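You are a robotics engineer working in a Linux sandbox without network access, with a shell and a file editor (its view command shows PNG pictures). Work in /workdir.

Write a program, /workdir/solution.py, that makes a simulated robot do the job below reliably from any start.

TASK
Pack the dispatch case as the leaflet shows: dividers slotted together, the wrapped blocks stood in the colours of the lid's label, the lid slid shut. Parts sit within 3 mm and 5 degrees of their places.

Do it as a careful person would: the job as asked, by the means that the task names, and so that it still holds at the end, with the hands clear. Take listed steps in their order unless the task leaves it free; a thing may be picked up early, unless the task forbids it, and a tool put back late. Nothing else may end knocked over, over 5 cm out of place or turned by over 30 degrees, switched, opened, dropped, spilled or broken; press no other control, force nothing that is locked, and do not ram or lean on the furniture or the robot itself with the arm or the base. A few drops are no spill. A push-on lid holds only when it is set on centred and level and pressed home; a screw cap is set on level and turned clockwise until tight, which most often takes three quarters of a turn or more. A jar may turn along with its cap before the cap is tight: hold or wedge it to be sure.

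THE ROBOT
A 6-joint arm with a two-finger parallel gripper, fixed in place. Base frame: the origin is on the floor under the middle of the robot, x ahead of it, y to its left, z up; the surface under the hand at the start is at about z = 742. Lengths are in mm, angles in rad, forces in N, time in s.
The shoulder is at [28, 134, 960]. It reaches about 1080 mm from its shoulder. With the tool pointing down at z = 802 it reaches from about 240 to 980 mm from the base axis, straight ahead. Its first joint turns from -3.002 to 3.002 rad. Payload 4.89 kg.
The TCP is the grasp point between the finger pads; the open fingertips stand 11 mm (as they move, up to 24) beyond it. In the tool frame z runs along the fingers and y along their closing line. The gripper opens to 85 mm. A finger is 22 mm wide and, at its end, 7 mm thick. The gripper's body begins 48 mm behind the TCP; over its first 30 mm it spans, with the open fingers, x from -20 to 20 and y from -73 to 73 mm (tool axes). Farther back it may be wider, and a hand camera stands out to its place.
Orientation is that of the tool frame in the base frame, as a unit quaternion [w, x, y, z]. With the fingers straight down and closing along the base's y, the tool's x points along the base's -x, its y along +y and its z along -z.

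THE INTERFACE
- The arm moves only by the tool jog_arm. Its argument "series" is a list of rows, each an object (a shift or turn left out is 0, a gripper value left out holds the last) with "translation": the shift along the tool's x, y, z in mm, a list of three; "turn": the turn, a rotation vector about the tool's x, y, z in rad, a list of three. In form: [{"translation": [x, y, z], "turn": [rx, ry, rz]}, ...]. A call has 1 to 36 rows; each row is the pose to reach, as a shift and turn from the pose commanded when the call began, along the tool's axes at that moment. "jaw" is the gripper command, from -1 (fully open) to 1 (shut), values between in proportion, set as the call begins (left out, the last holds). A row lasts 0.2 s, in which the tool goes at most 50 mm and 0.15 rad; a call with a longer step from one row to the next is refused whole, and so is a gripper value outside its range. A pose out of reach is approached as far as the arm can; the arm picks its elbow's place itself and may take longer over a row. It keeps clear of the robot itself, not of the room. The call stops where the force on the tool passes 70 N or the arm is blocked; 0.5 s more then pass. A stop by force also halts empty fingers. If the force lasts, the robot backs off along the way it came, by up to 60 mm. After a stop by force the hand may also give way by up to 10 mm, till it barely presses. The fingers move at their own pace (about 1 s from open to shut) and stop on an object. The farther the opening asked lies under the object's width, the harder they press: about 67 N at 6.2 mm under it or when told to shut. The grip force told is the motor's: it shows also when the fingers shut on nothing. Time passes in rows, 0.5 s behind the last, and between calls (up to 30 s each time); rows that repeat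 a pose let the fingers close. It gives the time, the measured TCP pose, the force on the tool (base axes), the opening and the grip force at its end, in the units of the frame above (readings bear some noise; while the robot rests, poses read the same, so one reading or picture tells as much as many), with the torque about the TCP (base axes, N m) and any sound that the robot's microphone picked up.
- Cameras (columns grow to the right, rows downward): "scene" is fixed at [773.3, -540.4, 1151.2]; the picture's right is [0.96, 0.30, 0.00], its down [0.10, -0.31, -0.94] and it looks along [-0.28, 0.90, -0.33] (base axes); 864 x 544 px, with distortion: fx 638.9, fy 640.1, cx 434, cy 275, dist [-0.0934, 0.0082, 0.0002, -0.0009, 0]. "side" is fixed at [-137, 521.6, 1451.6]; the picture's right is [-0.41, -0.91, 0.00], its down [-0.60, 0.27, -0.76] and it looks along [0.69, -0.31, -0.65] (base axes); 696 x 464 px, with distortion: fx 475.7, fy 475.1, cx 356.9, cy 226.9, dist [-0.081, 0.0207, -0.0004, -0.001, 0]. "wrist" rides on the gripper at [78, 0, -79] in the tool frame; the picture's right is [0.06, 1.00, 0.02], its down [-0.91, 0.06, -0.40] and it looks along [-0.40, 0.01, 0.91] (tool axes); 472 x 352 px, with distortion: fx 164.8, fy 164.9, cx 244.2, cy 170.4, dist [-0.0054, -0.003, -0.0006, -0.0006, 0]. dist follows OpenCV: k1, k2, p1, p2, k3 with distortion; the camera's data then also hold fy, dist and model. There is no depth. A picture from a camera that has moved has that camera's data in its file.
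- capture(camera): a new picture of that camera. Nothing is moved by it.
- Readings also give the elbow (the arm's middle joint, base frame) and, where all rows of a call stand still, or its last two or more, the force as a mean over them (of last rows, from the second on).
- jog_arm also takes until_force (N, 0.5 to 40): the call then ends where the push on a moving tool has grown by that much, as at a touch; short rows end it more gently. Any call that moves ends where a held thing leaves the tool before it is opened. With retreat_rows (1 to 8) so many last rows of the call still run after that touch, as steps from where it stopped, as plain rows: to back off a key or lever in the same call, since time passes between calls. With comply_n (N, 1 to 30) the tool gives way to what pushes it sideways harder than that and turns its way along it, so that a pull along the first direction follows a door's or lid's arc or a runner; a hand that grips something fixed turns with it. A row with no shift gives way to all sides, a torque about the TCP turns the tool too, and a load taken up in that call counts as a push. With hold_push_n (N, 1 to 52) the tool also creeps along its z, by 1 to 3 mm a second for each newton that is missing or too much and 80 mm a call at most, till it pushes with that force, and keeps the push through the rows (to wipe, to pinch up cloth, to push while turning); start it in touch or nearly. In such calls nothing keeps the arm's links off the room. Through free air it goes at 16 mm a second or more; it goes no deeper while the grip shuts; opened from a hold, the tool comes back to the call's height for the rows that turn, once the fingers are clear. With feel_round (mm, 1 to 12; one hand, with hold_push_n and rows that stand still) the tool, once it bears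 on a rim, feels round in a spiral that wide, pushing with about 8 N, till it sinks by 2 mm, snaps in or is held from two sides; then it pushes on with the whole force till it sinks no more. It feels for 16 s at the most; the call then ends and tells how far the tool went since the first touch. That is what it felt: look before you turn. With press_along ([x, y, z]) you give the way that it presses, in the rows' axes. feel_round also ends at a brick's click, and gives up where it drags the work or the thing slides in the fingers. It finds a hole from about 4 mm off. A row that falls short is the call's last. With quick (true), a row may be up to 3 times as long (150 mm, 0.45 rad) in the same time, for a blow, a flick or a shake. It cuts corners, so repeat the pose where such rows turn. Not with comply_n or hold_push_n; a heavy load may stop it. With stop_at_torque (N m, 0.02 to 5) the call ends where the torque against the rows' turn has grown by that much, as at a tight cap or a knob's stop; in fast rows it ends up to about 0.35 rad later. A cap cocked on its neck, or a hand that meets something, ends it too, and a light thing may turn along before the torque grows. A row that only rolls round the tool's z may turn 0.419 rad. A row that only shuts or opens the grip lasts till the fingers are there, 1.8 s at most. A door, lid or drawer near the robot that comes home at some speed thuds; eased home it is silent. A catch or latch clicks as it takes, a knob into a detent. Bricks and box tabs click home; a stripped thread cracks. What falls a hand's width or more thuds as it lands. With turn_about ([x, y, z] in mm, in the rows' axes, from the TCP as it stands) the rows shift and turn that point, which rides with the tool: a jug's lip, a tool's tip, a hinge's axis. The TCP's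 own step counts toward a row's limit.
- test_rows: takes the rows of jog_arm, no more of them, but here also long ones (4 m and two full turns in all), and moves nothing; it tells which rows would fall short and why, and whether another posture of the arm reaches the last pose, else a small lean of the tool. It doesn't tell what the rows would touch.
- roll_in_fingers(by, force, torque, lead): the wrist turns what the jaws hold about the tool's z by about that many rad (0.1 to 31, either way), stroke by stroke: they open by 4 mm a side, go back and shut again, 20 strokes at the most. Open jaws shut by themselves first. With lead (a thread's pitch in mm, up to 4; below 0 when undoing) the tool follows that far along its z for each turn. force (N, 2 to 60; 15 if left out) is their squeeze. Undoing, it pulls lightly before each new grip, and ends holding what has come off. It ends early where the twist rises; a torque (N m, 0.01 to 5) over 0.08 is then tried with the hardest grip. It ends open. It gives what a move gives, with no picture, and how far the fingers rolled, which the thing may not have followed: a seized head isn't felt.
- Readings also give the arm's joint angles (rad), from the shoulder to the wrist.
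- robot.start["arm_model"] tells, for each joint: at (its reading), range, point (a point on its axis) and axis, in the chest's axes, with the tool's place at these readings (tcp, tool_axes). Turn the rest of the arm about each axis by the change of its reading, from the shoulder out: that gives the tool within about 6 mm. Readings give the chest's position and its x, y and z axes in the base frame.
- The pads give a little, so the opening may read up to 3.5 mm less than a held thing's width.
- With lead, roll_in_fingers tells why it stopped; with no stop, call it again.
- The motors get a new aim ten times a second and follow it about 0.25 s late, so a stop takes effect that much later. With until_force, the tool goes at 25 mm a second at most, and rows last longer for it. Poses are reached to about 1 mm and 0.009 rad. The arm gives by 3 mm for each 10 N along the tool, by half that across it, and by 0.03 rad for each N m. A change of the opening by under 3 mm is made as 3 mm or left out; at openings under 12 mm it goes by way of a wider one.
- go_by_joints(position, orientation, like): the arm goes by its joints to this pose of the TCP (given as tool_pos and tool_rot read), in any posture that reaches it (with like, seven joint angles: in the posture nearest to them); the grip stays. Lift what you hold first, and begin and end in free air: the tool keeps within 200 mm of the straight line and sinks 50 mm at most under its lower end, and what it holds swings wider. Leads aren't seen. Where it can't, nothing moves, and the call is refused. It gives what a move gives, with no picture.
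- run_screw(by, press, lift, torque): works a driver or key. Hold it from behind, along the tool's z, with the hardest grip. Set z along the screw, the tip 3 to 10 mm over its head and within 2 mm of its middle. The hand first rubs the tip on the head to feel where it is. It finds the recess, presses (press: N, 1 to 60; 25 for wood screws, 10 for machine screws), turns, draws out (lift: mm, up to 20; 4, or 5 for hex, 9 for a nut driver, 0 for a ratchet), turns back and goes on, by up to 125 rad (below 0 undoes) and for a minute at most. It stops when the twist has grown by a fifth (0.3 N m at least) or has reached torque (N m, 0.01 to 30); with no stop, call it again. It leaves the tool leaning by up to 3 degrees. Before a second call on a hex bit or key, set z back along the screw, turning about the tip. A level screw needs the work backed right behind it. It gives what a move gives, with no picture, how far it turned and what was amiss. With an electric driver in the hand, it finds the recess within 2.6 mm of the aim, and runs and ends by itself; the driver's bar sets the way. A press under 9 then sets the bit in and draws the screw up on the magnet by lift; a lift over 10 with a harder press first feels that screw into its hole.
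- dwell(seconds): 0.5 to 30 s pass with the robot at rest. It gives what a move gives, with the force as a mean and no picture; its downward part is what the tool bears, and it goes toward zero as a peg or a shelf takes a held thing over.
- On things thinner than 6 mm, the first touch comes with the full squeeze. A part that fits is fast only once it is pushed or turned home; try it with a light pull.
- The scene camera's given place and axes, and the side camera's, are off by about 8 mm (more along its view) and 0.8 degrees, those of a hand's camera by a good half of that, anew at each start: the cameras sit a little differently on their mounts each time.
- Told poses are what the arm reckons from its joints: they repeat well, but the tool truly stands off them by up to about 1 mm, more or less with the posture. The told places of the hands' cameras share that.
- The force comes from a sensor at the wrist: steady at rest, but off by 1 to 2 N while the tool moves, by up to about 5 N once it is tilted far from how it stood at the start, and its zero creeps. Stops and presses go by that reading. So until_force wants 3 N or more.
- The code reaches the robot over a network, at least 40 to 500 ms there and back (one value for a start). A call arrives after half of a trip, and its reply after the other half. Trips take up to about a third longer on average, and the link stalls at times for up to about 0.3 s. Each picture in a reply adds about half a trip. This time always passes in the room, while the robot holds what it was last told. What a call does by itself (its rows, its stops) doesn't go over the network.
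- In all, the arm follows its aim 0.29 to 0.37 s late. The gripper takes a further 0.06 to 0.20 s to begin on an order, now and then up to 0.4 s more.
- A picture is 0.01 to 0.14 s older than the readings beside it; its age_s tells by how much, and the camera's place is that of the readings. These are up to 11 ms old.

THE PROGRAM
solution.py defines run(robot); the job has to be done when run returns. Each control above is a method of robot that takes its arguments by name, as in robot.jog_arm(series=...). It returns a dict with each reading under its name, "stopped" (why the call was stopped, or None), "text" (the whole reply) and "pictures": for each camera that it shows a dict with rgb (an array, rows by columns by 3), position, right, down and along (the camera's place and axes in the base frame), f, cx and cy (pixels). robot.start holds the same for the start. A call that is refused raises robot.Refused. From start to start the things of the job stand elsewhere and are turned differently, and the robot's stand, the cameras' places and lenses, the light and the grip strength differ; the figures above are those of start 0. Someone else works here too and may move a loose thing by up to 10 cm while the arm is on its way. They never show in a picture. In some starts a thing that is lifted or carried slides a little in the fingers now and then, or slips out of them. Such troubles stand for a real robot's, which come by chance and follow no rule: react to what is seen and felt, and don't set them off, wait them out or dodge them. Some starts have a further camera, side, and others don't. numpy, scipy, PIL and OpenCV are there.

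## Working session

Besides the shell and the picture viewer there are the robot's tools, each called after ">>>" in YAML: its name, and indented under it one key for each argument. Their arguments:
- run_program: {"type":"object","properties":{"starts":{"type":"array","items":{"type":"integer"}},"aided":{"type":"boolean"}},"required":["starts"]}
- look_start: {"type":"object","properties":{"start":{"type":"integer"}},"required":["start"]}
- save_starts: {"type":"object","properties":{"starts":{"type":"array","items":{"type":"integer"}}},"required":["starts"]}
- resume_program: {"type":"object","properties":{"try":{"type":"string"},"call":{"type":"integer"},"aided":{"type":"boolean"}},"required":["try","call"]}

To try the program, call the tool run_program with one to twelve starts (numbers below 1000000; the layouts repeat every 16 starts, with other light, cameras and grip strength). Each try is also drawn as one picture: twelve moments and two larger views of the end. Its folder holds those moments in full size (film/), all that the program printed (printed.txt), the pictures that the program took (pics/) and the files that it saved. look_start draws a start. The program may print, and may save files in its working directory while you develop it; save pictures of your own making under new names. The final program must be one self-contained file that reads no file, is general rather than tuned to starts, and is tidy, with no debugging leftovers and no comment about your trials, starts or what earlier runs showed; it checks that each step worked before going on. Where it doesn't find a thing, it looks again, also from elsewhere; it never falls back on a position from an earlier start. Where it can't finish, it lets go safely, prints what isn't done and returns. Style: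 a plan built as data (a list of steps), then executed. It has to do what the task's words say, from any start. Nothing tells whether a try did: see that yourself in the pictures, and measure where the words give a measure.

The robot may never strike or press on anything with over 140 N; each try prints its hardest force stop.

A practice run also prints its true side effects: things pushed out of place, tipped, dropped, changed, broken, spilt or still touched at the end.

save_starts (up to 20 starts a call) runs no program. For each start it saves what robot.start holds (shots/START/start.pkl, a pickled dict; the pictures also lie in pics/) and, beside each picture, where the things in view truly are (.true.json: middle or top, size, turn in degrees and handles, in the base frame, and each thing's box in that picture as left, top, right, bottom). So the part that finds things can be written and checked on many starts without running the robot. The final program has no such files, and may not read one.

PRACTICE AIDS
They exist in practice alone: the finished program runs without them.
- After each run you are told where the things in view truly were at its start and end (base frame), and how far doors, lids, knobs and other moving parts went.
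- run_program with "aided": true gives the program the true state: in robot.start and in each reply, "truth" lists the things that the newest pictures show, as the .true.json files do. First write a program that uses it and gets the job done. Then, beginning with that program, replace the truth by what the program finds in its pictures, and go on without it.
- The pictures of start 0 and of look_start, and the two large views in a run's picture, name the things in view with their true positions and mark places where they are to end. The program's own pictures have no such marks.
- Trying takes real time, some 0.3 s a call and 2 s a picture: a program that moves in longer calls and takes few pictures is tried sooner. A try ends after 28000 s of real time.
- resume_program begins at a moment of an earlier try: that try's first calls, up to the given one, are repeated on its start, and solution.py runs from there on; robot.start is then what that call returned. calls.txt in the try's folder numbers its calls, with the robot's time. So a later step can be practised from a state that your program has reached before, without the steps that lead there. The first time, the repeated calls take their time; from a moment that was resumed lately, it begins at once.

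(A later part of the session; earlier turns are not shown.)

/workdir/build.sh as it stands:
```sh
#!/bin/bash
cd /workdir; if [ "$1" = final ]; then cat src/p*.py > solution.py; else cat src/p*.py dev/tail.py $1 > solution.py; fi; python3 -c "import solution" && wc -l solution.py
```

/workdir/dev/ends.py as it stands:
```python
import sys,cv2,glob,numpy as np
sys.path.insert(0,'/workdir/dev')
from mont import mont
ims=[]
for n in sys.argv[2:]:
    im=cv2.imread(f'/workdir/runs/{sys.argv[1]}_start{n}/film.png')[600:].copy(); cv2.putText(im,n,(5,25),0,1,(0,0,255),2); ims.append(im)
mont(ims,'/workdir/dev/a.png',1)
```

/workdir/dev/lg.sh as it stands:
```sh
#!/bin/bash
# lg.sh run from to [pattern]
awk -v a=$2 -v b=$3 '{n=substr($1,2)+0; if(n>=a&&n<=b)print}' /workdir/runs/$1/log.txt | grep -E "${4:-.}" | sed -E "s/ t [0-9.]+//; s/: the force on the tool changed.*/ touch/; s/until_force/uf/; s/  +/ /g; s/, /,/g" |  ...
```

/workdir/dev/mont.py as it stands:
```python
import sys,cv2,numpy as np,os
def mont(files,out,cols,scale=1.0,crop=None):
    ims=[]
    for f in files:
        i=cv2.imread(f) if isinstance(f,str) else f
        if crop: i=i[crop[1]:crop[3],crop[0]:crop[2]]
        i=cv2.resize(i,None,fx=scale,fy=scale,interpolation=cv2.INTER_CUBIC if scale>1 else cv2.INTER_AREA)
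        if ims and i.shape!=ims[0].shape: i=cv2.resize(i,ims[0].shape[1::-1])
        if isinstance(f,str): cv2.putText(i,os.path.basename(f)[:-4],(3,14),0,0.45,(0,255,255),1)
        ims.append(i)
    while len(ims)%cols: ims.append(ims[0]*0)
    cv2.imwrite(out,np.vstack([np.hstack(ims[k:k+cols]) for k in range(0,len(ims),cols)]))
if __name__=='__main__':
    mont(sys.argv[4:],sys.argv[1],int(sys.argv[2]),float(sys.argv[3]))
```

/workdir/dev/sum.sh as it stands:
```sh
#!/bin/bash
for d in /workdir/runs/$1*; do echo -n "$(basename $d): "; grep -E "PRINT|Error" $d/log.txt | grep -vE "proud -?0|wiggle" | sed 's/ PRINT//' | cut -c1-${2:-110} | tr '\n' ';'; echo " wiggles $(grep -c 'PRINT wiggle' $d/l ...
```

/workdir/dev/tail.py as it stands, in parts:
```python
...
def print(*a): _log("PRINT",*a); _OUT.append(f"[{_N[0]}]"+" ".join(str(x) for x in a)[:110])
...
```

```bash
cd /workdir && python3 dev/ends.py 037 3 9 && dev/lg.sh 037_start3 540 660 "PRINT|TRUTH|STOCK|=====|SLID" 150 | head -40
```

```text
[540] PRINT INJECT [3.67 1.58 0. ]
[541] TRUTH copper wrapped block [317.0,803.0,863.0] 113.0 [833.0,893.0]
[542] TRUTH copper wrapped block [317.0,803.0,817.0] 113.0 [786.0,848.0]
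[542] SLID block [-0.7 0.1 -9. ] 8
[544] TRUTH copper wrapped block [315.0,802.0,815.0] 113.0 [783.0,848.0]
[544] SLID block [ 2.4 -0.2 -19.2] 16
[545] TRUTH copper wrapped block [278.0,786.0,785.0] 113.0 [755.0,816.0]
[545] TRUTH copper wrapped block [307.0,799.0,809.0] 113.0 [777.0,841.0]
[553] PRINT stand block 3 of row 2: the check failed
[589] STOCK 44.6 z 746.4 scale 1.026 mount [ 1.04 -1.42 4.93] [ 4.46 -7.04 -0.37]
[589] ===== stand block 3 of row 2
[613] TRUTH copper wrapped block [307.0,799.0,830.0] 113.0 [797.0,862.0]
[617] TRUTH copper wrapped block [418.0,709.0,843.0] 135.0 [813.0,873.0]
[617] SLID block [-1.7 -0.2 -1.9] 0
[657] TRUTH copper wrapped block [314.0,802.0,809.0] 113.0 [779.0,838.0]
[659] TRUTH copper wrapped block [314.0,802.0,797.0] 113.0 [767.0,827.0]
[660] TRUTH copper wrapped block [314.0,802.0,784.0] 113.0 [755.0,814.0]
```

View /workdir/dev/a.png

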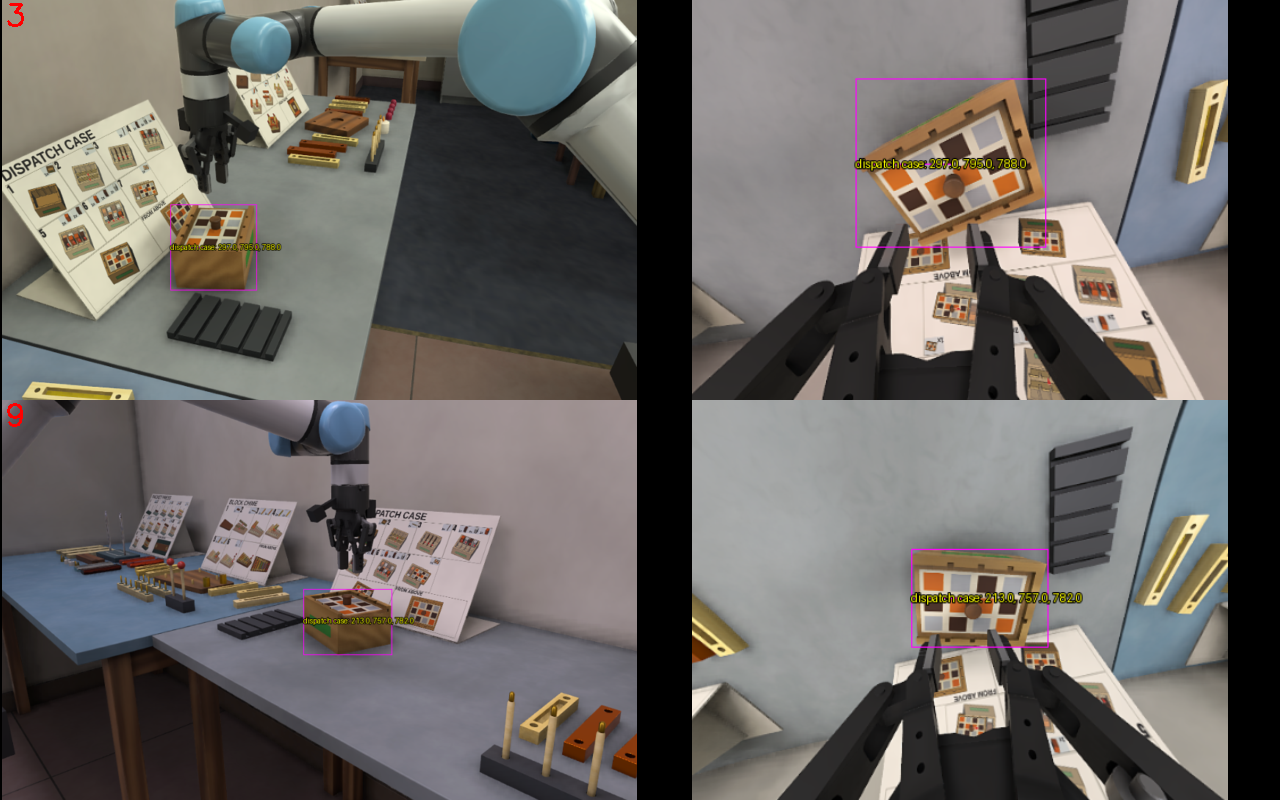

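```bash
cd /workdir && cp -r src old/src_037 && ./build.sh && python3 -c "print([ (n, n%16) for n in (3016,3033,3050,3067,3084,3101,3118,3135)])"
```

```text
2011 solution.py
[(3016, 8), (3033, 9), (3050, 10), (3067, 11), (3084, 12), (3101, 13), (3118, 14), (3135, 15)]
```

>>> run_program:
  starts: [3016,3033,3050,3067,3084,3101,3118,3135]

```text
start 3016: the program ran to its end; ended at 1067 s after 642 calls; force stops 0; side effects: none; picture: runs/038_start3016/film.png
truly, at the start (base frame, mm): dispatch case middle [575.0, 199.0, 776.0], turned -79.0 degrees; long divider middle [577.0, 419.0, 756.0], turned -88.0 degrees; long divider middle [613.0, 420.0, 756.0], turned -88.0 degrees; short divider middle [469.0, 415.0, 756.0], turned -88.0 degrees; short divider middle [505.0, 416.0, 756.0], turned -88.0 degrees; short divider middle [541.0, 418.0, 756.0], turned -88.0 degrees; copper wrapped block middle [556.0, -70.0, 765.0], turned 5.0 degrees; silver wrapped block middle [602.0, 23.0, 765.0], turned -61.0 degrees; dark wrapped block middle [652.0, 53.0, 765.0], turned 88.0 degrees; silver wrapped block middle [505.0, -88.0, 765.0], turned -123.0 degrees; dark wrapped block middle [444.0, 1.0, 765.0], turned -84.0 degrees; copper wrapped block middle [461.0, 47.0, 765.0], turned -2.0 degrees; copper wrapped block middle [696.0, -78.0, 765.0], turned 142.0 degrees; dark wrapped block middle [533.0, 23.0, 765.0], turned -87.0 degrees; silver wrapped block middle [408.0, -60.0, 765.0], turned -39.0 degrees; dark wrapped block middle [392.0, -204.0, 765.0], turned -35.0 degrees
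truly, at the end (base frame, mm): dispatch case middle [575.0, 199.0, 776.0], turned -79.0 degrees; long divider middle [593.0, 203.0, 760.0], turned 101.0 degrees; long divider middle [558.0, 196.0, 760.0], turned 101.0 degrees; short divider middle [582.0, 164.0, 760.0], turned -169.0 degrees; short divider middle [569.0, 235.0, 760.0], turned -168.0 degrees; short divider middle [575.0, 199.0, 760.0], turned -169.0 degrees; copper wrapped block middle [572.0, 218.0, 772.0], turned 100.0 degrees; silver wrapped block middle [621.0, 154.0, 772.0], turned -73.0 degrees; dark wrapped block middle [614.0, 189.0, 772.0], turned 105.0 degrees; silver wrapped block middle [608.0, 224.0, 772.0], turned -78.0 degrees; dark wrapped block middle [586.0, 147.0, 772.0], turned -79.0 degrees; copper wrapped block middle [550.0, 140.0, 772.0], turned 11.0 degrees; copper wrapped block middle [600.0, 260.0, 772.0], turned -169.0 degrees; dark wrapped block middle [563.0, 253.0, 772.0], turned 101.0 degrees; silver wrapped block middle [543.0, 175.0, 772.0], turned 16.0 degrees; dark wrapped block middle [537.0, 209.0, 772.0], turned 101.0 degrees
[642]The case is packed and shut. cpu 51

start 3033: the program ran to its end; ended at 1122 s after 672 calls; force stops 0; side effects: none; picture: runs/038_start3033/film.png
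truly, at the start (base frame, mm): dispatch case middle [227.0, 751.0, 782.0], turned -21.0 degrees; long divider middle [12.0, 728.0, 761.0], turned -5.0 degrees; long divider middle [15.0, 764.0, 761.0], turned -5.0 degrees; short divider middle [8.0, 620.0, 761.0], turned -5.0 degrees; short divider middle [6.0, 657.0, 761.0], turned -5.0 degrees; short divider middle [9.0, 692.0, 761.0], turned -5.0 degrees; copper wrapped block middle [609.0, 633.0, 770.0], turned 33.0 degrees; silver wrapped block middle [520.0, 629.0, 770.0], turned 168.0 degrees; dark wrapped block middle [471.0, 557.0, 770.0], turned -122.0 degrees; silver wrapped block middle [544.0, 533.0, 770.0], turned 118.0 degrees; dark wrapped block middle [303.0, 612.0, 770.0], turned 24.0 degrees; copper wrapped block middle [469.0, 723.0, 770.0], turned 115.0 degrees; copper wrapped block middle [416.0, 695.0, 770.0], turned 50.0 degrees; dark wrapped block middle [444.0, 484.0, 770.0], turned -157.0 degrees; silver wrapped block middle [400.0, 836.0, 770.0], turned -118.0 degrees; dark wrapped block middle [387.0, 609.0, 770.0], turned -67.0 degrees
truly, at the end (base frame, mm): dispatch case middle [226.0, 752.0, 782.0], turned -21.0 degrees; long divider middle [219.0, 736.0, 765.0], turned -21.0 degrees; long divider middle [232.0, 769.0, 765.0], turned -21.0 degrees; short divider middle [259.0, 740.0, 765.0], turned 69.0 degrees; short divider middle [192.0, 765.0, 765.0], turned 69.0 degrees; short divider middle [225.0, 752.0, 765.0], turned 69.0 degrees; copper wrapped block middle [243.0, 747.0, 778.0], turned 69.0 degrees; silver wrapped block middle [222.0, 793.0, 778.0], turned 158.0 degrees; dark wrapped block middle [256.0, 780.0, 778.0], turned -111.0 degrees; silver wrapped block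 middle [289.0, 767.0, 778.0], turned 158.0 degrees; dark wrapped block middle [276.0, 733.0, 778.0], turned -22.0 degrees; copper wrapped block middle [189.0, 807.0, 778.0], turned 158.0 degrees; copper wrapped block middle [209.0, 760.0, 778.0], turned 68.0 degrees; dark wrapped block middle [195.0, 726.0, 778.0], turned 158.0 degrees; silver wrapped block middle [162.0, 739.0, 778.0], turned -112.0 degrees; dark wrapped block middle [177.0, 772.0, 778.0], turned -111.0 degrees
[672]The case is packed and shut. cpu 48

start 3050: the program ran to its end; ended at 1551 s after 754 calls; force stops 0; side effects: none; picture: runs/038_start3050/film.png
truly, at the start (base frame, mm): dispatch case middle [291.0, 717.0, 779.0], turned -3.0 degrees; long divider middle [100.0, 759.0, 759.0], turned -4.0 degrees; long divider middle [95.0, 690.0, 759.0], turned 176.0 degrees; short divider middle [93.0, 656.0, 759.0], turned -4.0 degrees; short divider middle [97.0, 724.0, 759.0], turned 176.0 degrees; short divider middle [102.0, 793.0, 759.0], turned -4.0 degrees; copper wrapped block middle [640.0, 512.0, 767.0], turned 178.0 degrees; silver wrapped block middle [672.0, 801.0, 767.0], turned 114.0 degrees; dark wrapped block middle [556.0, 553.0, 767.0], turned 106.0 degrees; silver wrapped block middle [635.0, 673.0, 767.0], turned 25.0 degrees; dark wrapped block middle [544.0, 793.0, 767.0], turned 69.0 degrees; copper wrapped block middle [500.0, 598.0, 767.0], turned -10.0 degrees; copper wrapped block middle [612.0, 765.0, 767.0], turned -138.0 degrees; dark wrapped block middle [689.0, 621.0, 767.0], turned 174.0 degrees; silver wrapped block middle [673.0, 691.0, 767.0], turned -62.0 degrees; dark wrapped block middle [483.0, 711.0, 767.0], turned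 -164.0 degrees
truly, at the end (base frame, mm): dispatch case middle [290.0, 716.0, 779.0], turned -2.0 degrees; long divider middle [291.0, 734.0, 763.0], turned -2.0 degrees; long divider middle [289.0, 699.0, 763.0], turned 178.0 degrees; short divider middle [290.0, 717.0, 763.0], turned 88.0 degrees; short divider middle [255.0, 717.0, 763.0], turned -92.0 degrees; short divider middle [324.0, 714.0, 763.0], turned 88.0 degrees; copper wrapped block middle [306.0, 716.0, 775.0], turned 178.0 degrees; silver wrapped block middle [306.0, 681.0, 775.0], turned 178.0 degrees; dark wrapped block middle [343.0, 714.0, 775.0], turned 178.0 degrees; silver wrapped block middle [274.0, 751.0, 775.0], turned 87.0 degrees; dark wrapped block middle [271.0, 683.0, 775.0], turned 87.0 degrees; copper wrapped block middle [239.0, 754.0, 775.0], turned -4.0 degrees; copper wrapped block middle [340.0, 680.0, 775.0], turned -92.0 degrees; dark wrapped block middle [238.0, 720.0, 775.0], turned 178.0 degrees; silver wrapped block middle [237.0, 684.0, 775.0], turned -2.0 degrees; dark wrapped block middle [308.0, 750.0, 775.0], turned -92.0 degrees
[754]The case is packed and shut. cpu 53

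start 3067: the program ran to its end; ended at 1195 s after 704 calls; force stops 0; side effects: none; picture: runs/038_start3067/film.png
truly, at the start (base frame, mm): dispatch case middle [585.0, 320.0, 774.0], turned -44.0 degrees; long divider middle [425.0, 517.0, 754.0], turned 137.0 degrees; long divider middle [379.0, 467.0, 754.0], turned -43.0 degrees; short divider middle [333.0, 417.0, 754.0], turned -43.0 degrees; short divider middle [356.0, 442.0, 754.0], turned -43.0 degrees; short divider middle [402.0, 492.0, 754.0], turned 137.0 degrees; copper wrapped block middle [571.0, 79.0, 763.0], turned -97.0 degrees; silver wrapped block middle [804.0, 147.0, 763.0], turned -95.0 degrees; dark wrapped block middle [697.0, -1.0, 763.0], turned 68.0 degrees; silver wrapped block middle [632.0, 23.0, 763.0], turned -63.0 degrees; dark wrapped block middle [741.0, 168.0, 763.0], turned -41.0 degrees; copper wrapped block middle [758.0, 233.0, 763.0], turned -150.0 degrees; copper wrapped block middle [777.0, 29.0, 763.0], turned 19.0 degrees; dark wrapped block middle [711.0, 272.0, 763.0], turned 158.0 degrees; silver wrapped block middle [636.0, 158.0, 763.0], turned 163.0 degrees; dark wrapped block middle [577.0, 195.0, 763.0], turned -103.0 degrees
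truly, at the end (base frame, mm): dispatch case middle [582.0, 324.0, 774.0], turned -42.0 degrees; long divider middle [570.0, 312.0, 758.0], turned 138.0 degrees; long divider middle [593.0, 337.0, 758.0], turned -42.0 degrees; short divider middle [607.0, 302.0, 758.0], turned 48.0 degrees; short divider middle [556.0, 347.0, 758.0], turned 48.0 degrees; short divider middle [581.0, 324.0, 758.0], turned -132.0 degrees; copper wrapped block middle [597.0, 264.0, 770.0], turned 49.0 degrees; silver wrapped block middle [642.0, 316.0, 770.0], turned -42.0 degrees; dark wrapped block middle [543.0, 359.0, 770.0], turned 49.0 degrees; silver wrapped block middle [521.0, 333.0, 770.0], turned -41.0 degrees; dark wrapped block middle [546.0, 310.0, 770.0], turned 48.0 degrees; copper wrapped block middle [565.0, 384.0, 770.0], turned -132.0 degrees; copper wrapped block middle [594.0, 312.0, 770.0], turned 48.0 degrees; dark wrapped block middle [620.0, 291.0, 770.0], turned 138.0 degrees; silver wrapped block middle [592.0, 361.0, 770.0], turned -132.0 degrees; dark wrapped block middle [617.0, 339.0, 770.0], turned -42.0 degrees
[704]The case is packed and shut. cpu 72

start 3084: the program ran to its end; ended at 1383 s after 718 calls; force stops 0; side effects: none; picture: runs/038_start3084/film.png
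truly, at the start (base frame, mm): dispatch case middle [552.0, 420.0, 773.0], turned -31.0 degrees; long divider middle [356.0, 533.0, 753.0], turned -39.0 degrees; long divider middle [378.0, 559.0, 753.0], turned -39.0 degrees; short divider middle [291.0, 453.0, 753.0], turned -39.0 degrees; short divider middle [312.0, 480.0, 753.0], turned -39.0 degrees; short divider middle [334.0, 506.0, 753.0], turned -39.0 degrees; copper wrapped block middle [746.0, 178.0, 762.0], turned 143.0 degrees; silver wrapped block middle [651.0, 145.0, 762.0], turned -100.0 degrees; dark wrapped block middle [597.0, 69.0, 762.0], turned 39.0 degrees; silver wrapped block middle [570.0, 174.0, 762.0], turned 21.0 degrees; dark wrapped block middle [522.0, 258.0, 762.0], turned -7.0 degrees; copper wrapped block middle [706.0, 350.0, 762.0], turned 171.0 degrees; copper wrapped block middle [481.0, 202.0, 762.0], turned 168.0 degrees; dark wrapped block middle [823.0, 352.0, 762.0], turned -84.0 degrees; silver wrapped block middle [668.0, 80.0, 762.0], turned 62.0 degrees; dark wrapped block middle [472.0, 341.0, 762.0], turned 138.0 degrees
truly, at the end (base frame, mm): dispatch case middle [550.0, 422.0, 773.0], turned -31.0 degrees; long divider middle [559.0, 437.0, 757.0], turned -31.0 degrees; long divider middle [541.0, 408.0, 757.0], turned -31.0 degrees; short divider middle [579.0, 404.0, 757.0], turned 59.0 degrees; short divider middle [521.0, 440.0, 757.0], turned 59.0 degrees; short divider middle [550.0, 423.0, 757.0], turned 59.0 degrees; copper wrapped block middle [536.0, 431.0, 770.0], turned -121.0 degrees; silver wrapped block middle [553.0, 461.0, 770.0], turned -31.0 degrees; dark wrapped block middle [518.0, 402.0, 770.0], turned 58.0 degrees; silver wrapped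 block middle [547.0, 385.0, 770.0], turned 149.0 degrees; dark wrapped block middle [593.0, 396.0, 770.0], turned -31.0 degrees; copper wrapped block middle [523.0, 481.0, 770.0], turned -121.0 degrees; copper wrapped block middle [577.0, 367.0, 770.0], turned 149.0 degrees; dark wrapped block middle [583.0, 444.0, 770.0], turned -31.0 degrees; silver wrapped block middle [489.0, 421.0, 770.0], turned 148.0 degrees; dark wrapped block middle [506.0, 450.0, 770.0], turned 59.0 degrees
[718]The case is packed and shut. cpu 100

start 3101: the program ran to its end; ended at 1577 s after 758 calls; force stops 0; side effects: none; picture: runs/038_start3101/film.png
truly, at the start (base frame, mm): dispatch case middle [229.0, 773.0, 776.0], turned -1.0 degrees; long divider middle [0.0, 638.0, 756.0], turned 2.0 degrees; long divider middle [-1.0, 672.0, 756.0], turned 2.0 degrees; short divider middle [-2.0, 707.0, 756.0], turned 2.0 degrees; short divider middle [-4.0, 775.0, 756.0], turned 2.0 degrees; short divider middle [-3.0, 741.0, 756.0], turned 2.0 degrees; copper wrapped block middle [441.0, 746.0, 764.0], turned 128.0 degrees; silver wrapped block middle [419.0, 797.0, 764.0], turned 151.0 degrees; dark wrapped block middle [500.0, 584.0, 764.0], turned -64.0 degrees; silver wrapped block middle [376.0, 723.0, 764.0], turned 14.0 degrees; dark wrapped block middle [466.0, 667.0, 764.0], turned 35.0 degrees; copper wrapped block middle [429.0, 842.0, 764.0], turned 133.0 degrees; copper wrapped block middle [608.0, 606.0, 764.0], turned 89.0 degrees; dark wrapped block middle [519.0, 856.0, 764.0], turned 53.0 degrees; silver wrapped block middle [338.0, 616.0, 764.0], turned 77.0 degrees; dark wrapped block middle [523.0, 679.0, 764.0], turned -20.0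 degrees
truly, at the end (base frame, mm): dispatch case middle [227.0, 774.0, 776.0], turned 0.0 degrees; long divider middle [227.0, 792.0, 760.0], turned 0.0 degrees; long divider middle [227.0, 757.0, 760.0], turned 0.0 degrees; short divider middle [193.0, 775.0, 760.0], turned 90.0 degrees; short divider middle [261.0, 774.0, 760.0], turned 90.0 degrees; short divider middle [227.0, 775.0, 760.0], turned 90.0 degrees; copper wrapped block middle [211.0, 774.0, 772.0], turned -180.0 degrees; silver wrapped block middle [244.0, 739.0, 772.0], turned 180.0 degrees; dark wrapped block middle [279.0, 774.0, 772.0], turned 0.0 degrees; silver wrapped block middle [176.0, 740.0, 772.0], turned 90.0 degrees; dark wrapped block middle [244.0, 808.0, 772.0], turned 90.0 degrees; copper wrapped block middle [244.0, 775.0, 772.0], turned 180.0 degrees; copper wrapped block middle [175.0, 810.0, 772.0], turned 180.0 degrees; dark wrapped block middle [211.0, 740.0, 772.0], turned 90.0 degrees; silver wrapped block middle [279.0, 808.0, 772.0], turned 89.0 degrees; dark wrapped block middle [177.0, 775.0, 772.0], turned -91.0 degrees
[758]The case is packed and shut. cpu 58

start 3118: the program ran to its end; ended at 1335 s after 672 calls; force stops 0; side effects: none; picture: runs/038_start3118/film.png
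truly, at the start (base frame, mm): dispatch case middle [615.0, 318.0, 791.0], turned 103.0 degrees; long divider middle [366.0, 441.0, 771.0], turned 131.0 degrees; long divider middle [473.0, 535.0, 771.0], turned -49.0 degrees; short divider middle [420.0, 488.0, 771.0], turned 131.0 degrees; short divider middle [393.0, 464.0, 771.0], turned -49.0 degrees; short divider middle [447.0, 511.0, 771.0], turned -49.0 degrees; copper wrapped block middle [652.0, 103.0, 780.0], turned 159.0 degrees; silver wrapped block middle [593.0, 72.0, 780.0], turned -102.0 degrees; dark wrapped block middle [665.0, -9.0, 780.0], turned -117.0 degrees; silver wrapped block middle [607.0, -23.0, 780.0], turned -10.0 degrees; dark wrapped block middle [764.0, 295.0, 780.0], turned -152.0 degrees; copper wrapped block middle [671.0, 184.0, 780.0], turned -73.0 degrees; copper wrapped block middle [875.0, 308.0, 780.0], turned -122.0 degrees; dark wrapped block middle [813.0, 26.0, 780.0], turned 114.0 degrees; silver wrapped block middle [755.0, 13.0, 780.0], turned 179.0 degrees; dark wrapped block middle [694.0, 68.0, 780.0], turned -174.0 degrees
truly, at the end (base frame, mm): dispatch case middle [615.0, 317.0, 791.0], turned 104.0 degrees; long divider middle [597.0, 313.0, 775.0], turned -76.0 degrees; long divider middle [632.0, 321.0, 775.0], turned 104.0 degrees; short divider middle [623.0, 282.0, 775.0], turned -166.0 degrees; short divider middle [615.0, 317.0, 775.0], turned 14.0 degrees; short divider middle [607.0, 352.0, 775.0], turned 14.0 degrees; copper wrapped block middle [593.0, 257.0, 788.0], turned -166.0 degrees; silver wrapped block middle [663.0, 274.0, 788.0], turned 14.0 degrees; dark wrapped block middle [601.0, 369.0, 788.0], turned -76.0 degrees; silver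 wrapped block middle [646.0, 343.0, 788.0], turned 104.0 degrees; dark wrapped block middle [576.0, 327.0, 788.0], turned -166.0 degrees; copper wrapped block middle [611.0, 335.0, 788.0], turned -76.0 degrees; copper wrapped block middle [636.0, 378.0, 788.0], turned -76.0 degrees; dark wrapped block middle [654.0, 308.0, 788.0], turned -165.0 degrees; silver wrapped block middle [584.0, 292.0, 788.0], turned -166.0 degrees; dark wrapped block middle [628.0, 265.0, 788.0], turned 104.0 degrees
[672]The case is packed and shut. cpu 68

start 3135: the program ran to its end; ended at 1272 s after 711 calls; force stops 0; side effects: none; picture: runs/038_start3135/film.png
truly, at the start (base frame, mm): dispatch case middle [170.0, 781.0, 779.0], turned 16.0 degrees; long divider middle [-14.0, 763.0, 759.0], turned -1.0 degrees; long divider middle [-14.0, 797.0, 759.0], turned -1.0 degrees; short divider middle [-15.0, 662.0, 759.0], turned -1.0 degrees; short divider middle [-15.0, 696.0, 759.0], turned -1.0 degrees; short divider middle [-1.0, 729.0, 759.0], turned -2.0 degrees; copper wrapped block middle [331.0, 780.0, 768.0], turned -78.0 degrees; silver wrapped block middle [346.0, 733.0, 768.0], turned -131.0 degrees; dark wrapped block middle [512.0, 835.0, 768.0], turned 84.0 degrees; silver wrapped block middle [578.0, 771.0, 768.0], turned -178.0 degrees; dark wrapped block middle [520.0, 610.0, 768.0], turned -27.0 degrees; copper wrapped block middle [362.0, 676.0, 768.0], turned 12.0 degrees; copper wrapped block middle [432.0, 687.0, 768.0], turned 75.0 degrees; dark wrapped block middle [386.0, 803.0, 768.0], turned -133.0 degrees; silver wrapped block middle [578.0, 677.0, 768.0], turned -136.0 degrees; dark wrapped block middle [279.0, 681.0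, 768.0], turned -53.0 degrees
truly, at the end (base frame, mm): dispatch case middle [167.0, 781.0, 779.0], turned 16.0 degrees; long divider middle [172.0, 765.0, 763.0], turned 16.0 degrees; long divider middle [162.0, 797.0, 763.0], turned 16.0 degrees; short divider middle [200.0, 790.0, 763.0], turned 106.0 degrees; short divider middle [167.0, 781.0, 763.0], turned 106.0 degrees; short divider middle [135.0, 771.0, 763.0], turned 106.0 degrees; copper wrapped block middle [183.0, 786.0, 775.0], turned -74.0 degrees; silver wrapped block middle [141.0, 808.0, 775.0], turned -74.0 degrees; dark wrapped block middle [160.0, 744.0, 775.0], turned 106.0 degrees; silver wrapped block middle [192.0, 754.0, 775.0], turned -163.0 degrees; dark wrapped block middle [216.0, 795.0, 775.0], turned 17.0 degrees; copper wrapped block middle [151.0, 776.0, 775.0], turned 106.0 degrees; copper wrapped block middle [109.0, 798.0, 775.0], turned 106.0 degrees; dark wrapped block middle [173.0, 818.0, 775.0], turned -74.0 degrees; silver wrapped block middle [127.0, 734.0, 775.0], turned -74.0 degrees; dark wrapped block middle [118.0, 767.0, 775.0], turned -74.0 degrees
[711]The case is packed and shut. cpu 54
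```

```bash
cd /workdir; dev/sum.sh 038 150; ls runs/038_start3016; grep -h "likeness" runs/038_start3016/log.txt | grep " block " | cut -c1-150; grep -h "STOCK" runs/038_start3016/log.txt | cut -c1-150
```

```text
038_start3016: [633] lid 65.8;[635] lid 65.9;[642] lid 0.3;[642] The case is packed and shut.; wiggles 0
038_start3033: [663] lid 65.7;[665] lid 65.7;[672] lid 0.3;[672] The case is packed and shut.; wiggles 0
038_start3050: [745] lid 58.9;[747] lid 58.8;[754] lid 0.5;[754] The case is packed and shut.; wiggles 0
038_start3067: [109] slot in long divider 2: the divider doesn't go in;[695] lid 57.0;[697] lid 57.0;[704] lid 0.4;[704] The case is packed and shut.; wiggles 0
038_start3084: [135] slot in short divider 3: the part has slipped out of the fingers;[165] slot in short divider 3: the part has slipped out of the fingers;[664] enter the lid in its grooves: the fingers didn't close on the part;[685] lid inf;[709] lid 59.8;[711] lid 59.8;[718] lid 0.5;[718] The case is packed and shut.; wiggles 0
038_start3101: [749] lid 60.1;[751] lid 60.1;[758] lid 0.5;[758] The case is packed and shut.; wiggles 0
038_start3118: [134] slot in short divider 3: the part has slipped out of the fingers;[663] lid 63.7;[665] lid 63.7;[672] lid 0.5;[672] The case is packed and shut.; wiggles 0
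038_start3135: [37] proud -1.1;[702] lid 58.1;[704] lid 58.1;[711] lid 0.4;[711] The case is packed and shut.; wiggles 0
calls.txt
film
film.png
log.txt
pics
printed.txt
solution.py
states.pkl
views.pkl
[190]   fit likeness block copper [600.61 258.72 742.5 ] -80.8 d [-0.7  -0.26  0.  ] [  0.   0. -35.] sc 0.74
[196]   fit likeness block copper [600.91 258.29 742.5 ] -78.4 d [-0.23 -0.05  0.  ] [0. 0. 6.] sc 0.71
[233]   fit likeness block silver [607.97 222.7  742.5 ] -78.9 d [ 0.1  -0.02  0.  ] [ 0.  0. -3.] sc 0.83
[270]   fit likeness block dark [614.55 188.46 742.5 ] -75.1 d [-1.06 -0.38  0.  ] [ 0.  0. 64.] sc 0.58
[276]   fit likeness block dark [614.47 187.59 742.5 ] -76.5 d [-0.22 -0.62  0.  ] [ 0.  0. 38.] sc 0.55
[311]   fit likeness block silver [621.79 152.54 742.5 ] -72.8 d [-0.16 -0.1   0.  ] [  0.   0. 103.] sc 0.8
[350]   fit likeness block dark [563.73 252.27 742.5 ] -78.1 d [-1.19 -1.17  0.  ] [ 0.  0. 11.] sc 0.61
[386]   fit likeness block copper [573.2  216.32 742.5 ] -81.2 d [-0.49  0.67  0.  ] [  0.   0. -43.] sc 0.68
[421]   fit likeness block copper [579.96 180.31 742.5 ] -78.5 d [0.17 0.21 0.  ] [0. 0. 5.] sc 0.75
[456]   fit likeness block dark [585.87 146.57 742.5 ] -78.7 d [-1.76 -0.83  0.  ] [ 0.  0. -0.] sc 0.64
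[494]   fit likeness block silver [530.64 243.38 742.5 ] -76.5 d [ 0.63 -0.07  0.  ] [ 0.  0. 40.] sc 0.77
[530]   fit likeness block dark [538.32 208.17 742.5 ] -80.4 d [0.67 0.83 0.  ] [  0.   0. -30.] sc 0.44
[536]   fit likeness block dark [537.76 208.04 742.5 ] -78.1 d [0.69 0.26 0.  ] [ 0.  0. 11.] sc 0.6
[571]   fit likeness block silver [543.88 174.06 742.5 ] -74.7 d [-0.6  -0.65  0.  ] [ 0.  0. 72.] sc 0.73
[608]   fit likeness block copper [551.04 138.49 742.5 ] -77.3 d [-0.52 -0.46  0.  ] [ 0.  0. 24.] sc 0.74
[32] STOCK 27.4 z 734.8 scale 1.03 mount [-1.39 -2.13  0.51] [-3.55 -4.32  0.52]
```

```bash
cd /workdir && cat src/p1_arm.py; sed -n 1,60p src/p2_shapes.py
```

```text
"""Pack the dispatch case: slot the dividers in, stand the blocks as the lid's label shows, slide the lid shut.

Lengths are in mm, angles in rad, forces in N. A pose is a 4 x 4 matrix in the base frame.
"""
from contextlib import suppress
from copy import copy
from dataclasses import dataclass, replace
from functools import lru_cache
from itertools import combinations, groupby, islice, product

import cv2
import numpy as np
from scipy.ndimage import map_coordinates
from scipy.spatial.transform import Rotation

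PI = np.pi
UP = np.array([0.0, 0.0, 1.0])


class Trouble(Exception):
    """A step did not go as it should; it may be tried again."""


class NoRoom(Trouble):
    """There is no place to draw a thing to."""


# ---------------------------------------------------------------- poses

def wrap(angle, period=2 * PI):
    return (angle + period / 2) % period - period / 2


def unit(angle):
    return np.array([np.cos(angle), np.sin(angle)])


def shift(x=0.0, y=0.0, z=0.0):
    pose = np.eye(4)
    pose[:3, 3] = x, y, z
    return pose


def turn(x=0.0, y=0.0, z=0.0):
    pose = np.eye(4)
    pose[:3, :3] = cv2.Rodrigues(np.array([x, y, z], float))[0]
    return pose


def inv(pose):
    out = np.eye(4)
    out[:3, :3] = pose[:3, :3].T
    out[:3, 3] = -pose[:3, :3].T @ pose[:3, 3]
    return out


def apply(pose, points):
    return np.asarray(points) @ pose[:3, :3].T + pose[:3, 3]


def rotvec(pose):
    return Rotation.from_matrix(pose[:3, :3]).as_rotvec()


def yaw_of(pose):
    """The heading of a pose's x axis, taken from its y axis so that a lean about y doesn't matter."""
    return np.arctan2(-pose[0, 1], pose[1, 1])


def up_axis(pose):
    """The one of a pose's own six axis directions that points most upward."""
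    return np.sign(pose[2, :3]) * (np.arange(3) == np.abs(pose[2, :3]).argmax())


def pointing_down(x, y, z, yaw, lean=0.0):
    """A tool pose with the hand camera towards `yaw`; `lean` swings the fingers away from the camera's side."""
    return shift(x, y, z) @ turn(z=yaw) @ turn(x=PI) @ turn(y=-lean)


def backed_off(tool, by):
    """A tool pose drawn back as steeply as is possible without moving the pads sideways."""
    way = UP - tool[:3, 1] * tool[2, 1]
    return shift(*by * way / np.linalg.norm(way)) @ tool


# ---------------------------------------------------------------- the arm

UPPER_ARM, FOREARM, WRIST_ASIDE, WRIST_LINK, HAND_LENGTH = 425.0, 392.0, 134.0, 100.0, 242.0
ROLL_LIMIT, LEAST_REACH = 2.9, 300.0
FULL_OPENING, FINGER_HALF = 85.0, 11.0
LEAST_SHIFT, LEAST_TURN = 1.0, np.radians(0.5)


def fingertip(opening):
    """How far the fingertips stand beyond the TCP: they swing on links of 57.5 mm."""
    return np.sqrt(57.5 ** 2 - (opening / 2 - 5.7) ** 2) - 33.0


class Arm:
    """Moves the tool to poses in the base frame and keeps the latest readings."""

    def __init__(self, robot):
        self.robot = robot
        start = robot.start
        self.shoulder = np.add(start["chest position"], start["arm_model"]["point"][0])
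        self.read(start)
        self.aim = self.pose.copy()

    def read(self, reply):
        w, x, y, z = reply["tool_rot"]
        self.pose = shift(*reply["tool_pos"])
        self.pose[:3, :3] = Rotation.from_quat([x, y, z, w]).as_matrix()
        self.opening, self.squeeze = reply["opening"], reply["gripper_force"]
        self.force = np.array(reply.get("mean force", reply["ft_force"]), float)

    def bearing(self, point):
        return np.arctan2(point[1] - self.shoulder[1], point[0] - self.shoulder[0])

    def wrist(self, pose):
        """Where the three wrist joints lie at a tool pose, from the hand inward."""
        last = pose[:3, 3] - HAND_LENGTH * pose[:3, 2]
        x, y, _ = last - self.shoulder
        pan = np.arctan2(y, x) - np.arcsin(min(1.0, WRIST_ASIDE / np.hypot(x, y)))
        aside = np.array([-np.sin(pan), np.cos(pan), 0.0])
        link = np.cross(pose[:3, 2], aside)
        middle = last - WRIST_LINK * link / np.linalg.norm(link)
        return np.array([last, middle, middle - WRIST_ASIDE * aside])

    def posture(self, pose):
        """For a tool pose: the last joint's angle, and the reach that the arm has to spare."""
        last, middle, first = self.wrist(pose)
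        x, z, link = pose[:3, 0], pose[:3, 2], last - middle
        return np.arctan2(x @ np.cross(link, z), -x @ link), UPPER_ARM + FOREARM - np.linalg.norm(first - self.shoulder)

    def reaches(self, *poses):
        return all(abs(roll) < ROLL_LIMIT and spare > 5 for roll, spare in map(self.posture, poses))

    def nearer(self, pose, by):
        return shift(*-by * unit(self.bearing(pose[:3, 3]))) @ pose

    def within_reach(self, pose, spare=5):
        """The pose, drawn towards the shoulder as far as is needed to leave that much reach to spare."""
        for _ in range(150):
            if self.posture(pose)[1] < spare:
                pose = self.nearer(pose, 5)
        return pose

    def path(self, start, goal, step=45.0):
        """Poses `step` mm apart on the straight way to the goal, rolling the way round that the last joint allows."""
        axis = np.cross(start[:3, 2], goal[:3, 2])
        swing = axis / np.sinc(np.arctan2(np.linalg.norm(axis), start[:3, 2] @ goal[:3, 2]) / PI)
        twist = yaw_of(inv(turn(*swing) @ start) @ goal)
        before, untwisted, after = (self.posture(pose)[0] for pose in (start, goal @ turn(z=-twist), goal))
        about = after - before - wrap(untwisted - before)
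        twist = about + wrap(twist - about)
        way = goal[:3, 3] - start[:3, 3]
        count = int(max(np.linalg.norm(way) / step, np.linalg.norm([twist, *swing]) / 0.145) - 1e-6) + 1
        poses = []
        for part in np.arange(1, count + 1) / count:
            pose = turn(*swing * part) @ start @ turn(z=twist * part)
            pose[:3, 3] = start[:3, 3] + way * part
            poses.append(pose)
        return poses

    def follow(self, poses, **options):
        """Goes through the poses, one row each. False if the arm stopped or fell short."""
        for first in range(0, len(poses), 36):
            part = poses[first:first + 36]
            steps = [inv(self.aim) @ pose for pose in part]
            rows = [{"translation": s[:3, 3].tolist(), "turn": rotvec(s).tolist()} for s in steps]
            try:
                reply = self.robot.jog_arm(series=rows, **options)
            except self.robot.Refused as refusal:
                raise Trouble(f"the arm refused a move: {refusal}") from refusal
            self.read(reply)
            if reply["stopped"] or "out of reach" in reply["text"]:
                self.aim = self.pose.copy()
                return False
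            self.aim = part[-1]
        return True

    def move(self, goal, step=45.0, rest=0, **options):
        """Goes straight to the goal by `step` mm a row and stands there for `rest` rows."""
        return self.follow(self.path(self.aim, goal, step) + [goal] * rest, **options)

    def move_by(self, way, **options):
        return self.move(shift(*way) @ self.aim, **options)

    def correct(self, error, **options):
        """Makes up for an error, given in the tool's frame, in whole steps of the arm. Returns the steps made."""
        shifts, turns = np.fix(error[:3, 3] / LEAST_SHIFT + 0.4 * np.sign(error[:3, 3])), rotvec(error) / LEAST_TURN
        turns = np.fix(turns + 0.4 * np.sign(turns))
        steps = np.abs([shifts, turns]).max()
        if steps and not self.move(self.aim @ shift(*shifts * LEAST_SHIFT) @ turn(*turns * LEAST_TURN), **options):
            raise Trouble("the hand met something")
        return steps

    def jaws(self, opening):
        self.follow([self.aim], jaw=jaw_command(opening))

    def mean_squeeze(self):
        return np.mean([self.robot.dwell(seconds=0.5)["gripper_force"] for _ in range(3)] + [self.squeeze])


def jaw_command(opening):
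    return float(np.clip(1 - 2 * opening / FULL_OPENING, -1, 1))


# ---------------------------------------------------------------- the parts
# Nominal sizes; all parts share one scale, which is measured. A part's origin is under its middle.
# The case's x axis points to the end where the lid enters; its green stripe is on the -y side.

PITCH, BOARD = 35.0, 6.0
CASE_X, CASE_Y, WALL = 77.5, 60.0, 10.5
FLOOR, SILL, LIP, RIM = 8.0, 68.8, 76.3, 81.3
GROOVE_HALF, GROOVE_DEPTH = 3.6, 4.8
DIVIDER_HALF = {"long": 70.7, "short": 53.2}
DIVIDER_TOP = 33.0
NOTCHES = {"long": (-1, 0, 1), "short": (-0.5, 0.5)}
NOTCH_HALF, CHAMFER = 3.2, 2.0
BLOCK_SIDE, BLOCK_TOP, BLOCK_BEVEL = 25.0, 58.0, 0.5
LID_X, LID_Y = 71.8, 52.9
LABEL_PITCH, LABEL_CELL = np.array([33.0, 29.15]), np.array([11.87, 10.98])
KNOB_WIDTH, KNOB_TOP = 20.0, 28.0
COLUMNS, ROWS = (-1.5, -0.5, 0.5, 1.5), (1, 0, -1)
COUNTS = {"long": 2, "short": 3, "block": 12}
RACK_X, RACK_Y, RACK_TOP = 48.0, 85.0, 13.0
LEAFLET_HALF, LEAFLET_BACK, LEAFLET_TOP = 220.0, 150.0, 295.0


class Shape:
    """Points along a part's edges, each with its edge's direction, and the boxes that make up its bulk."""

    def __init__(self, edges, boxes, top):
        points, directions = [], []
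        for a, b in np.array(edges, float):
            length = np.linalg.norm(b - a)
            count = max(1, int((length - 1.5) / 2.5))
            along = (np.arange(count) - (count - 1) / 2) * 2.5
            points.append((a + b) / 2 + np.outer(along, (b - a) / length))
            directions.append(np.tile((b - a) / length, (count, 1)))
        self.points, self.directions = np.vstack(points), np.vstack(directions)
        self.boxes = np.sort(np.array(boxes, float), axis=1)
        self.top = top


def rectangle(x0, x1, y0, y1, z):
    corners = [(x0, y0, z), (x1, y0, z), (x1, y1, z), (x0, y1, z)]
    return [(corners[k - 1], corners[k]) for k in range(4)]


def uprights(x, y, z0, z1):
    return [((a, b, z0), (a, b, z1)) for a in (-x, x) for b in (-y, y)]


def block_shape():
    x, foot, top = BLOCK_SIDE / 2 - BLOCK_BEVEL, BLOCK_BEVEL, BLOCK_TOP - BLOCK_BEVEL
    edges = rectangle(-x, x, -x, x, top) + rectangle(-x, x, -x, x, foot) + uprights(x, x, foot, top)
    return Shape(edges, [((-x, -x, foot), (x, x, top))], top)


def folds_shape():
    """The two folds of the wrapper that cross on a block's end."""
    x, top = BLOCK_SIDE / 2 - 2.5, BLOCK_TOP - BLOCK_BEVEL
    return Shape([((-x, -y, top), (x, y, top)) for y in (-x, x)], [((-x, -x, 0), (x, x, top))], top)
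```

```bash
cd /workdir && dev/lg.sh 038_start3016 277 311 "" 190; cat dev/show.py | head -30
```

```text
[277] travel 882 28 {'jaw': 0.11} [602.8,22.6,859.9] F [-0.2,0.0,0.0] T [0.0,-0.05,-0.03] op 38.4 0.1 
[279] travel 882 18 {'jaw': 0.11} [602.9,22.7,859.6] F [0.1,0.4,0.0] T [-0.07,-0.01,-0.02] op 38.4 0.1 
[280] fit inspect block silver [602.64 23. 734.26] -149.9 d [ 0.09 -0.18 0. ] [ 0. 0. 27.] sc 0.67
[281] grasp 1301 4 [602.9,22.9,828.3] F [-0.3,0.3,0.3] T [-0.04,-0.04,-0.02] op 38.4 0.1 
[282] grasp 1301 6 {'uf': 6} [603.1,23.1,804.7] F [-0.4,0.6,-0.2] T [-0.08,-0.07,-0.05] op 38.4 0.1 
[283] close_on 1290 1 {'jaw': 0.4} [603.1,23.1,804.7] F [-0.67,0.64,0.09] T [-0.15,-0.11,-0.04] op 25.9 3.0 
[284] close_on 1292 1 {'jaw': 0.3} [603.1,23.1,804.7] F [-0.67,0.66,0.1] T [-0.08,-0.11,-0.04] op 29.5 0.4 
[285] close_on 1293 1 {'jaw': 0.41} [603.1,23.1,804.8] F [-0.67,0.64,0.24] T [-0.06,-0.11,-0.04] op 25.7 5.0 
[286] dwell 5.2
[287] dwell 5.2
[288] dwell 5.4
[289] dwell 4.8
[290] dwell 5.3
[291] dwell 4.8
[292] lift 1315 3 [602.7,23.2,824.4] F [-0.1,0.6,-0.8] T [-0.09,-0.03,-0.03] op 25.7 5.2 
[293] dwell 4.9
[294] dwell 5.8
[295] dwell 4.7
[296] travel 882 11 [622.6,151.9,901.7] F [-0.1,0.3,-0.1] T [-0.06,-0.02,-0.03] op 25.7 5.6 
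[297] fit check_case case [576.34 198.21 734.26] -78.7 d [-0.07 0.1 0. ] [0. 0. 0.] sc 0.93
[298] dwell 5.3
[299] dwell 4.9
[300] dwell 4.9
[300] fit check_held block silver [622.12 152.23 831.86] -168.6 d [0.24 0. 0.28] [-0. -8. -0.] sc 0.64
[300] error [0.08 0.32 9.6 ] [ 5.2 -0.64 2.13]
[301] correct 194 5 {'uf': 6} [622.8,152.0,892.4] F [-0.03,0.68,-0.07] T [-0.09,-0.01,-0.03] op 25.7 5.0 
[302] fit check_case case [575.98 198.35 734.26] -78.7 d [-0.21 -0.33 0. ] [0. 0. 0.] sc 0.93
[303] dwell 5.2
[304] dwell 5.1
[305] dwell 4.9
[305] fit check_held block silver [621.76 152.41 822.74] -168.5 d [0.23 0. 0.29] [-0. -9. -0.] sc 0.7
[305] error [0.15 0.3 0.46] [ 4.82 -1.06 2.73]
[306] stand_block 1691 19 {'uf': 4} [622.5,152.2,836.6] F [0.2,0.7,-0.4] T [-0.1,0.03,-0.05] op 25.7 5.2 
[307] TOPEDGE [ 0.82 17.75]
[308] stand_block 1694 2 {'uf': 4} [622.6,152.1,830.6] F [0.0,0.1,-0.4] T [-0.02,-0.02,-0.02] op 25.7 5.0 
[309] let_go 1324 1 {'jaw': 0.3} [622.6,152.1,830.6] F [0.12,0.24,-0.15] T [-0.06,0.02,-0.02] op 30.0 0.0 
[310] stand_block 1696 7 [622.4,152.1,900.4] F [-0.5,0.7,-0.3] T [-0.1,-0.09,-0.04] op 30.5 0.5 
[311] fit likeness block silver [621.79 152.54 742.5 ] -72.8 d [-0.16 -0.1 0. ] [ 0. 0. 103.] sc 0.8
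[311] fit likeness folds silver [622.03 152.46 742.5 ] -72.7 d [0.15 0.2 0. ] [0. 0. 1.] sc 0.47
[311] ===== stand block 1 of row 2
from lib import *
# show.py k cols crop run:n,n ...
k=int(sys.argv[1]); cols=int(sys.argv[2]); crop=int(sys.argv[3]); ims=[]
for a in sys.argv[4:]:
    name,ns=a.split(':'); R=Run(name)
    for n in map(int,ns.split(',')):
        v=R.view(n); im=draw(v,R.things(n) or v.covers,k,False)
        if crop:
            c=v.pixels(apply(inv(v.pose)@v.tool,(25,0,45))); x=int(np.clip(c[0]-crop,0,472-2*crop)); y=int(np.clip(c[1]-crop,0,352-2*crop))
            im=im[y*k:(y+2*crop)*k,x*k:(x+2*crop)*k].copy()
        cv2.putText(im,f'{name[9:]}:{n}',(3,14),0,.5,(0,255,255),1); ims.append(im)
mont(ims,'/workdir/dev/a.png',cols)
```

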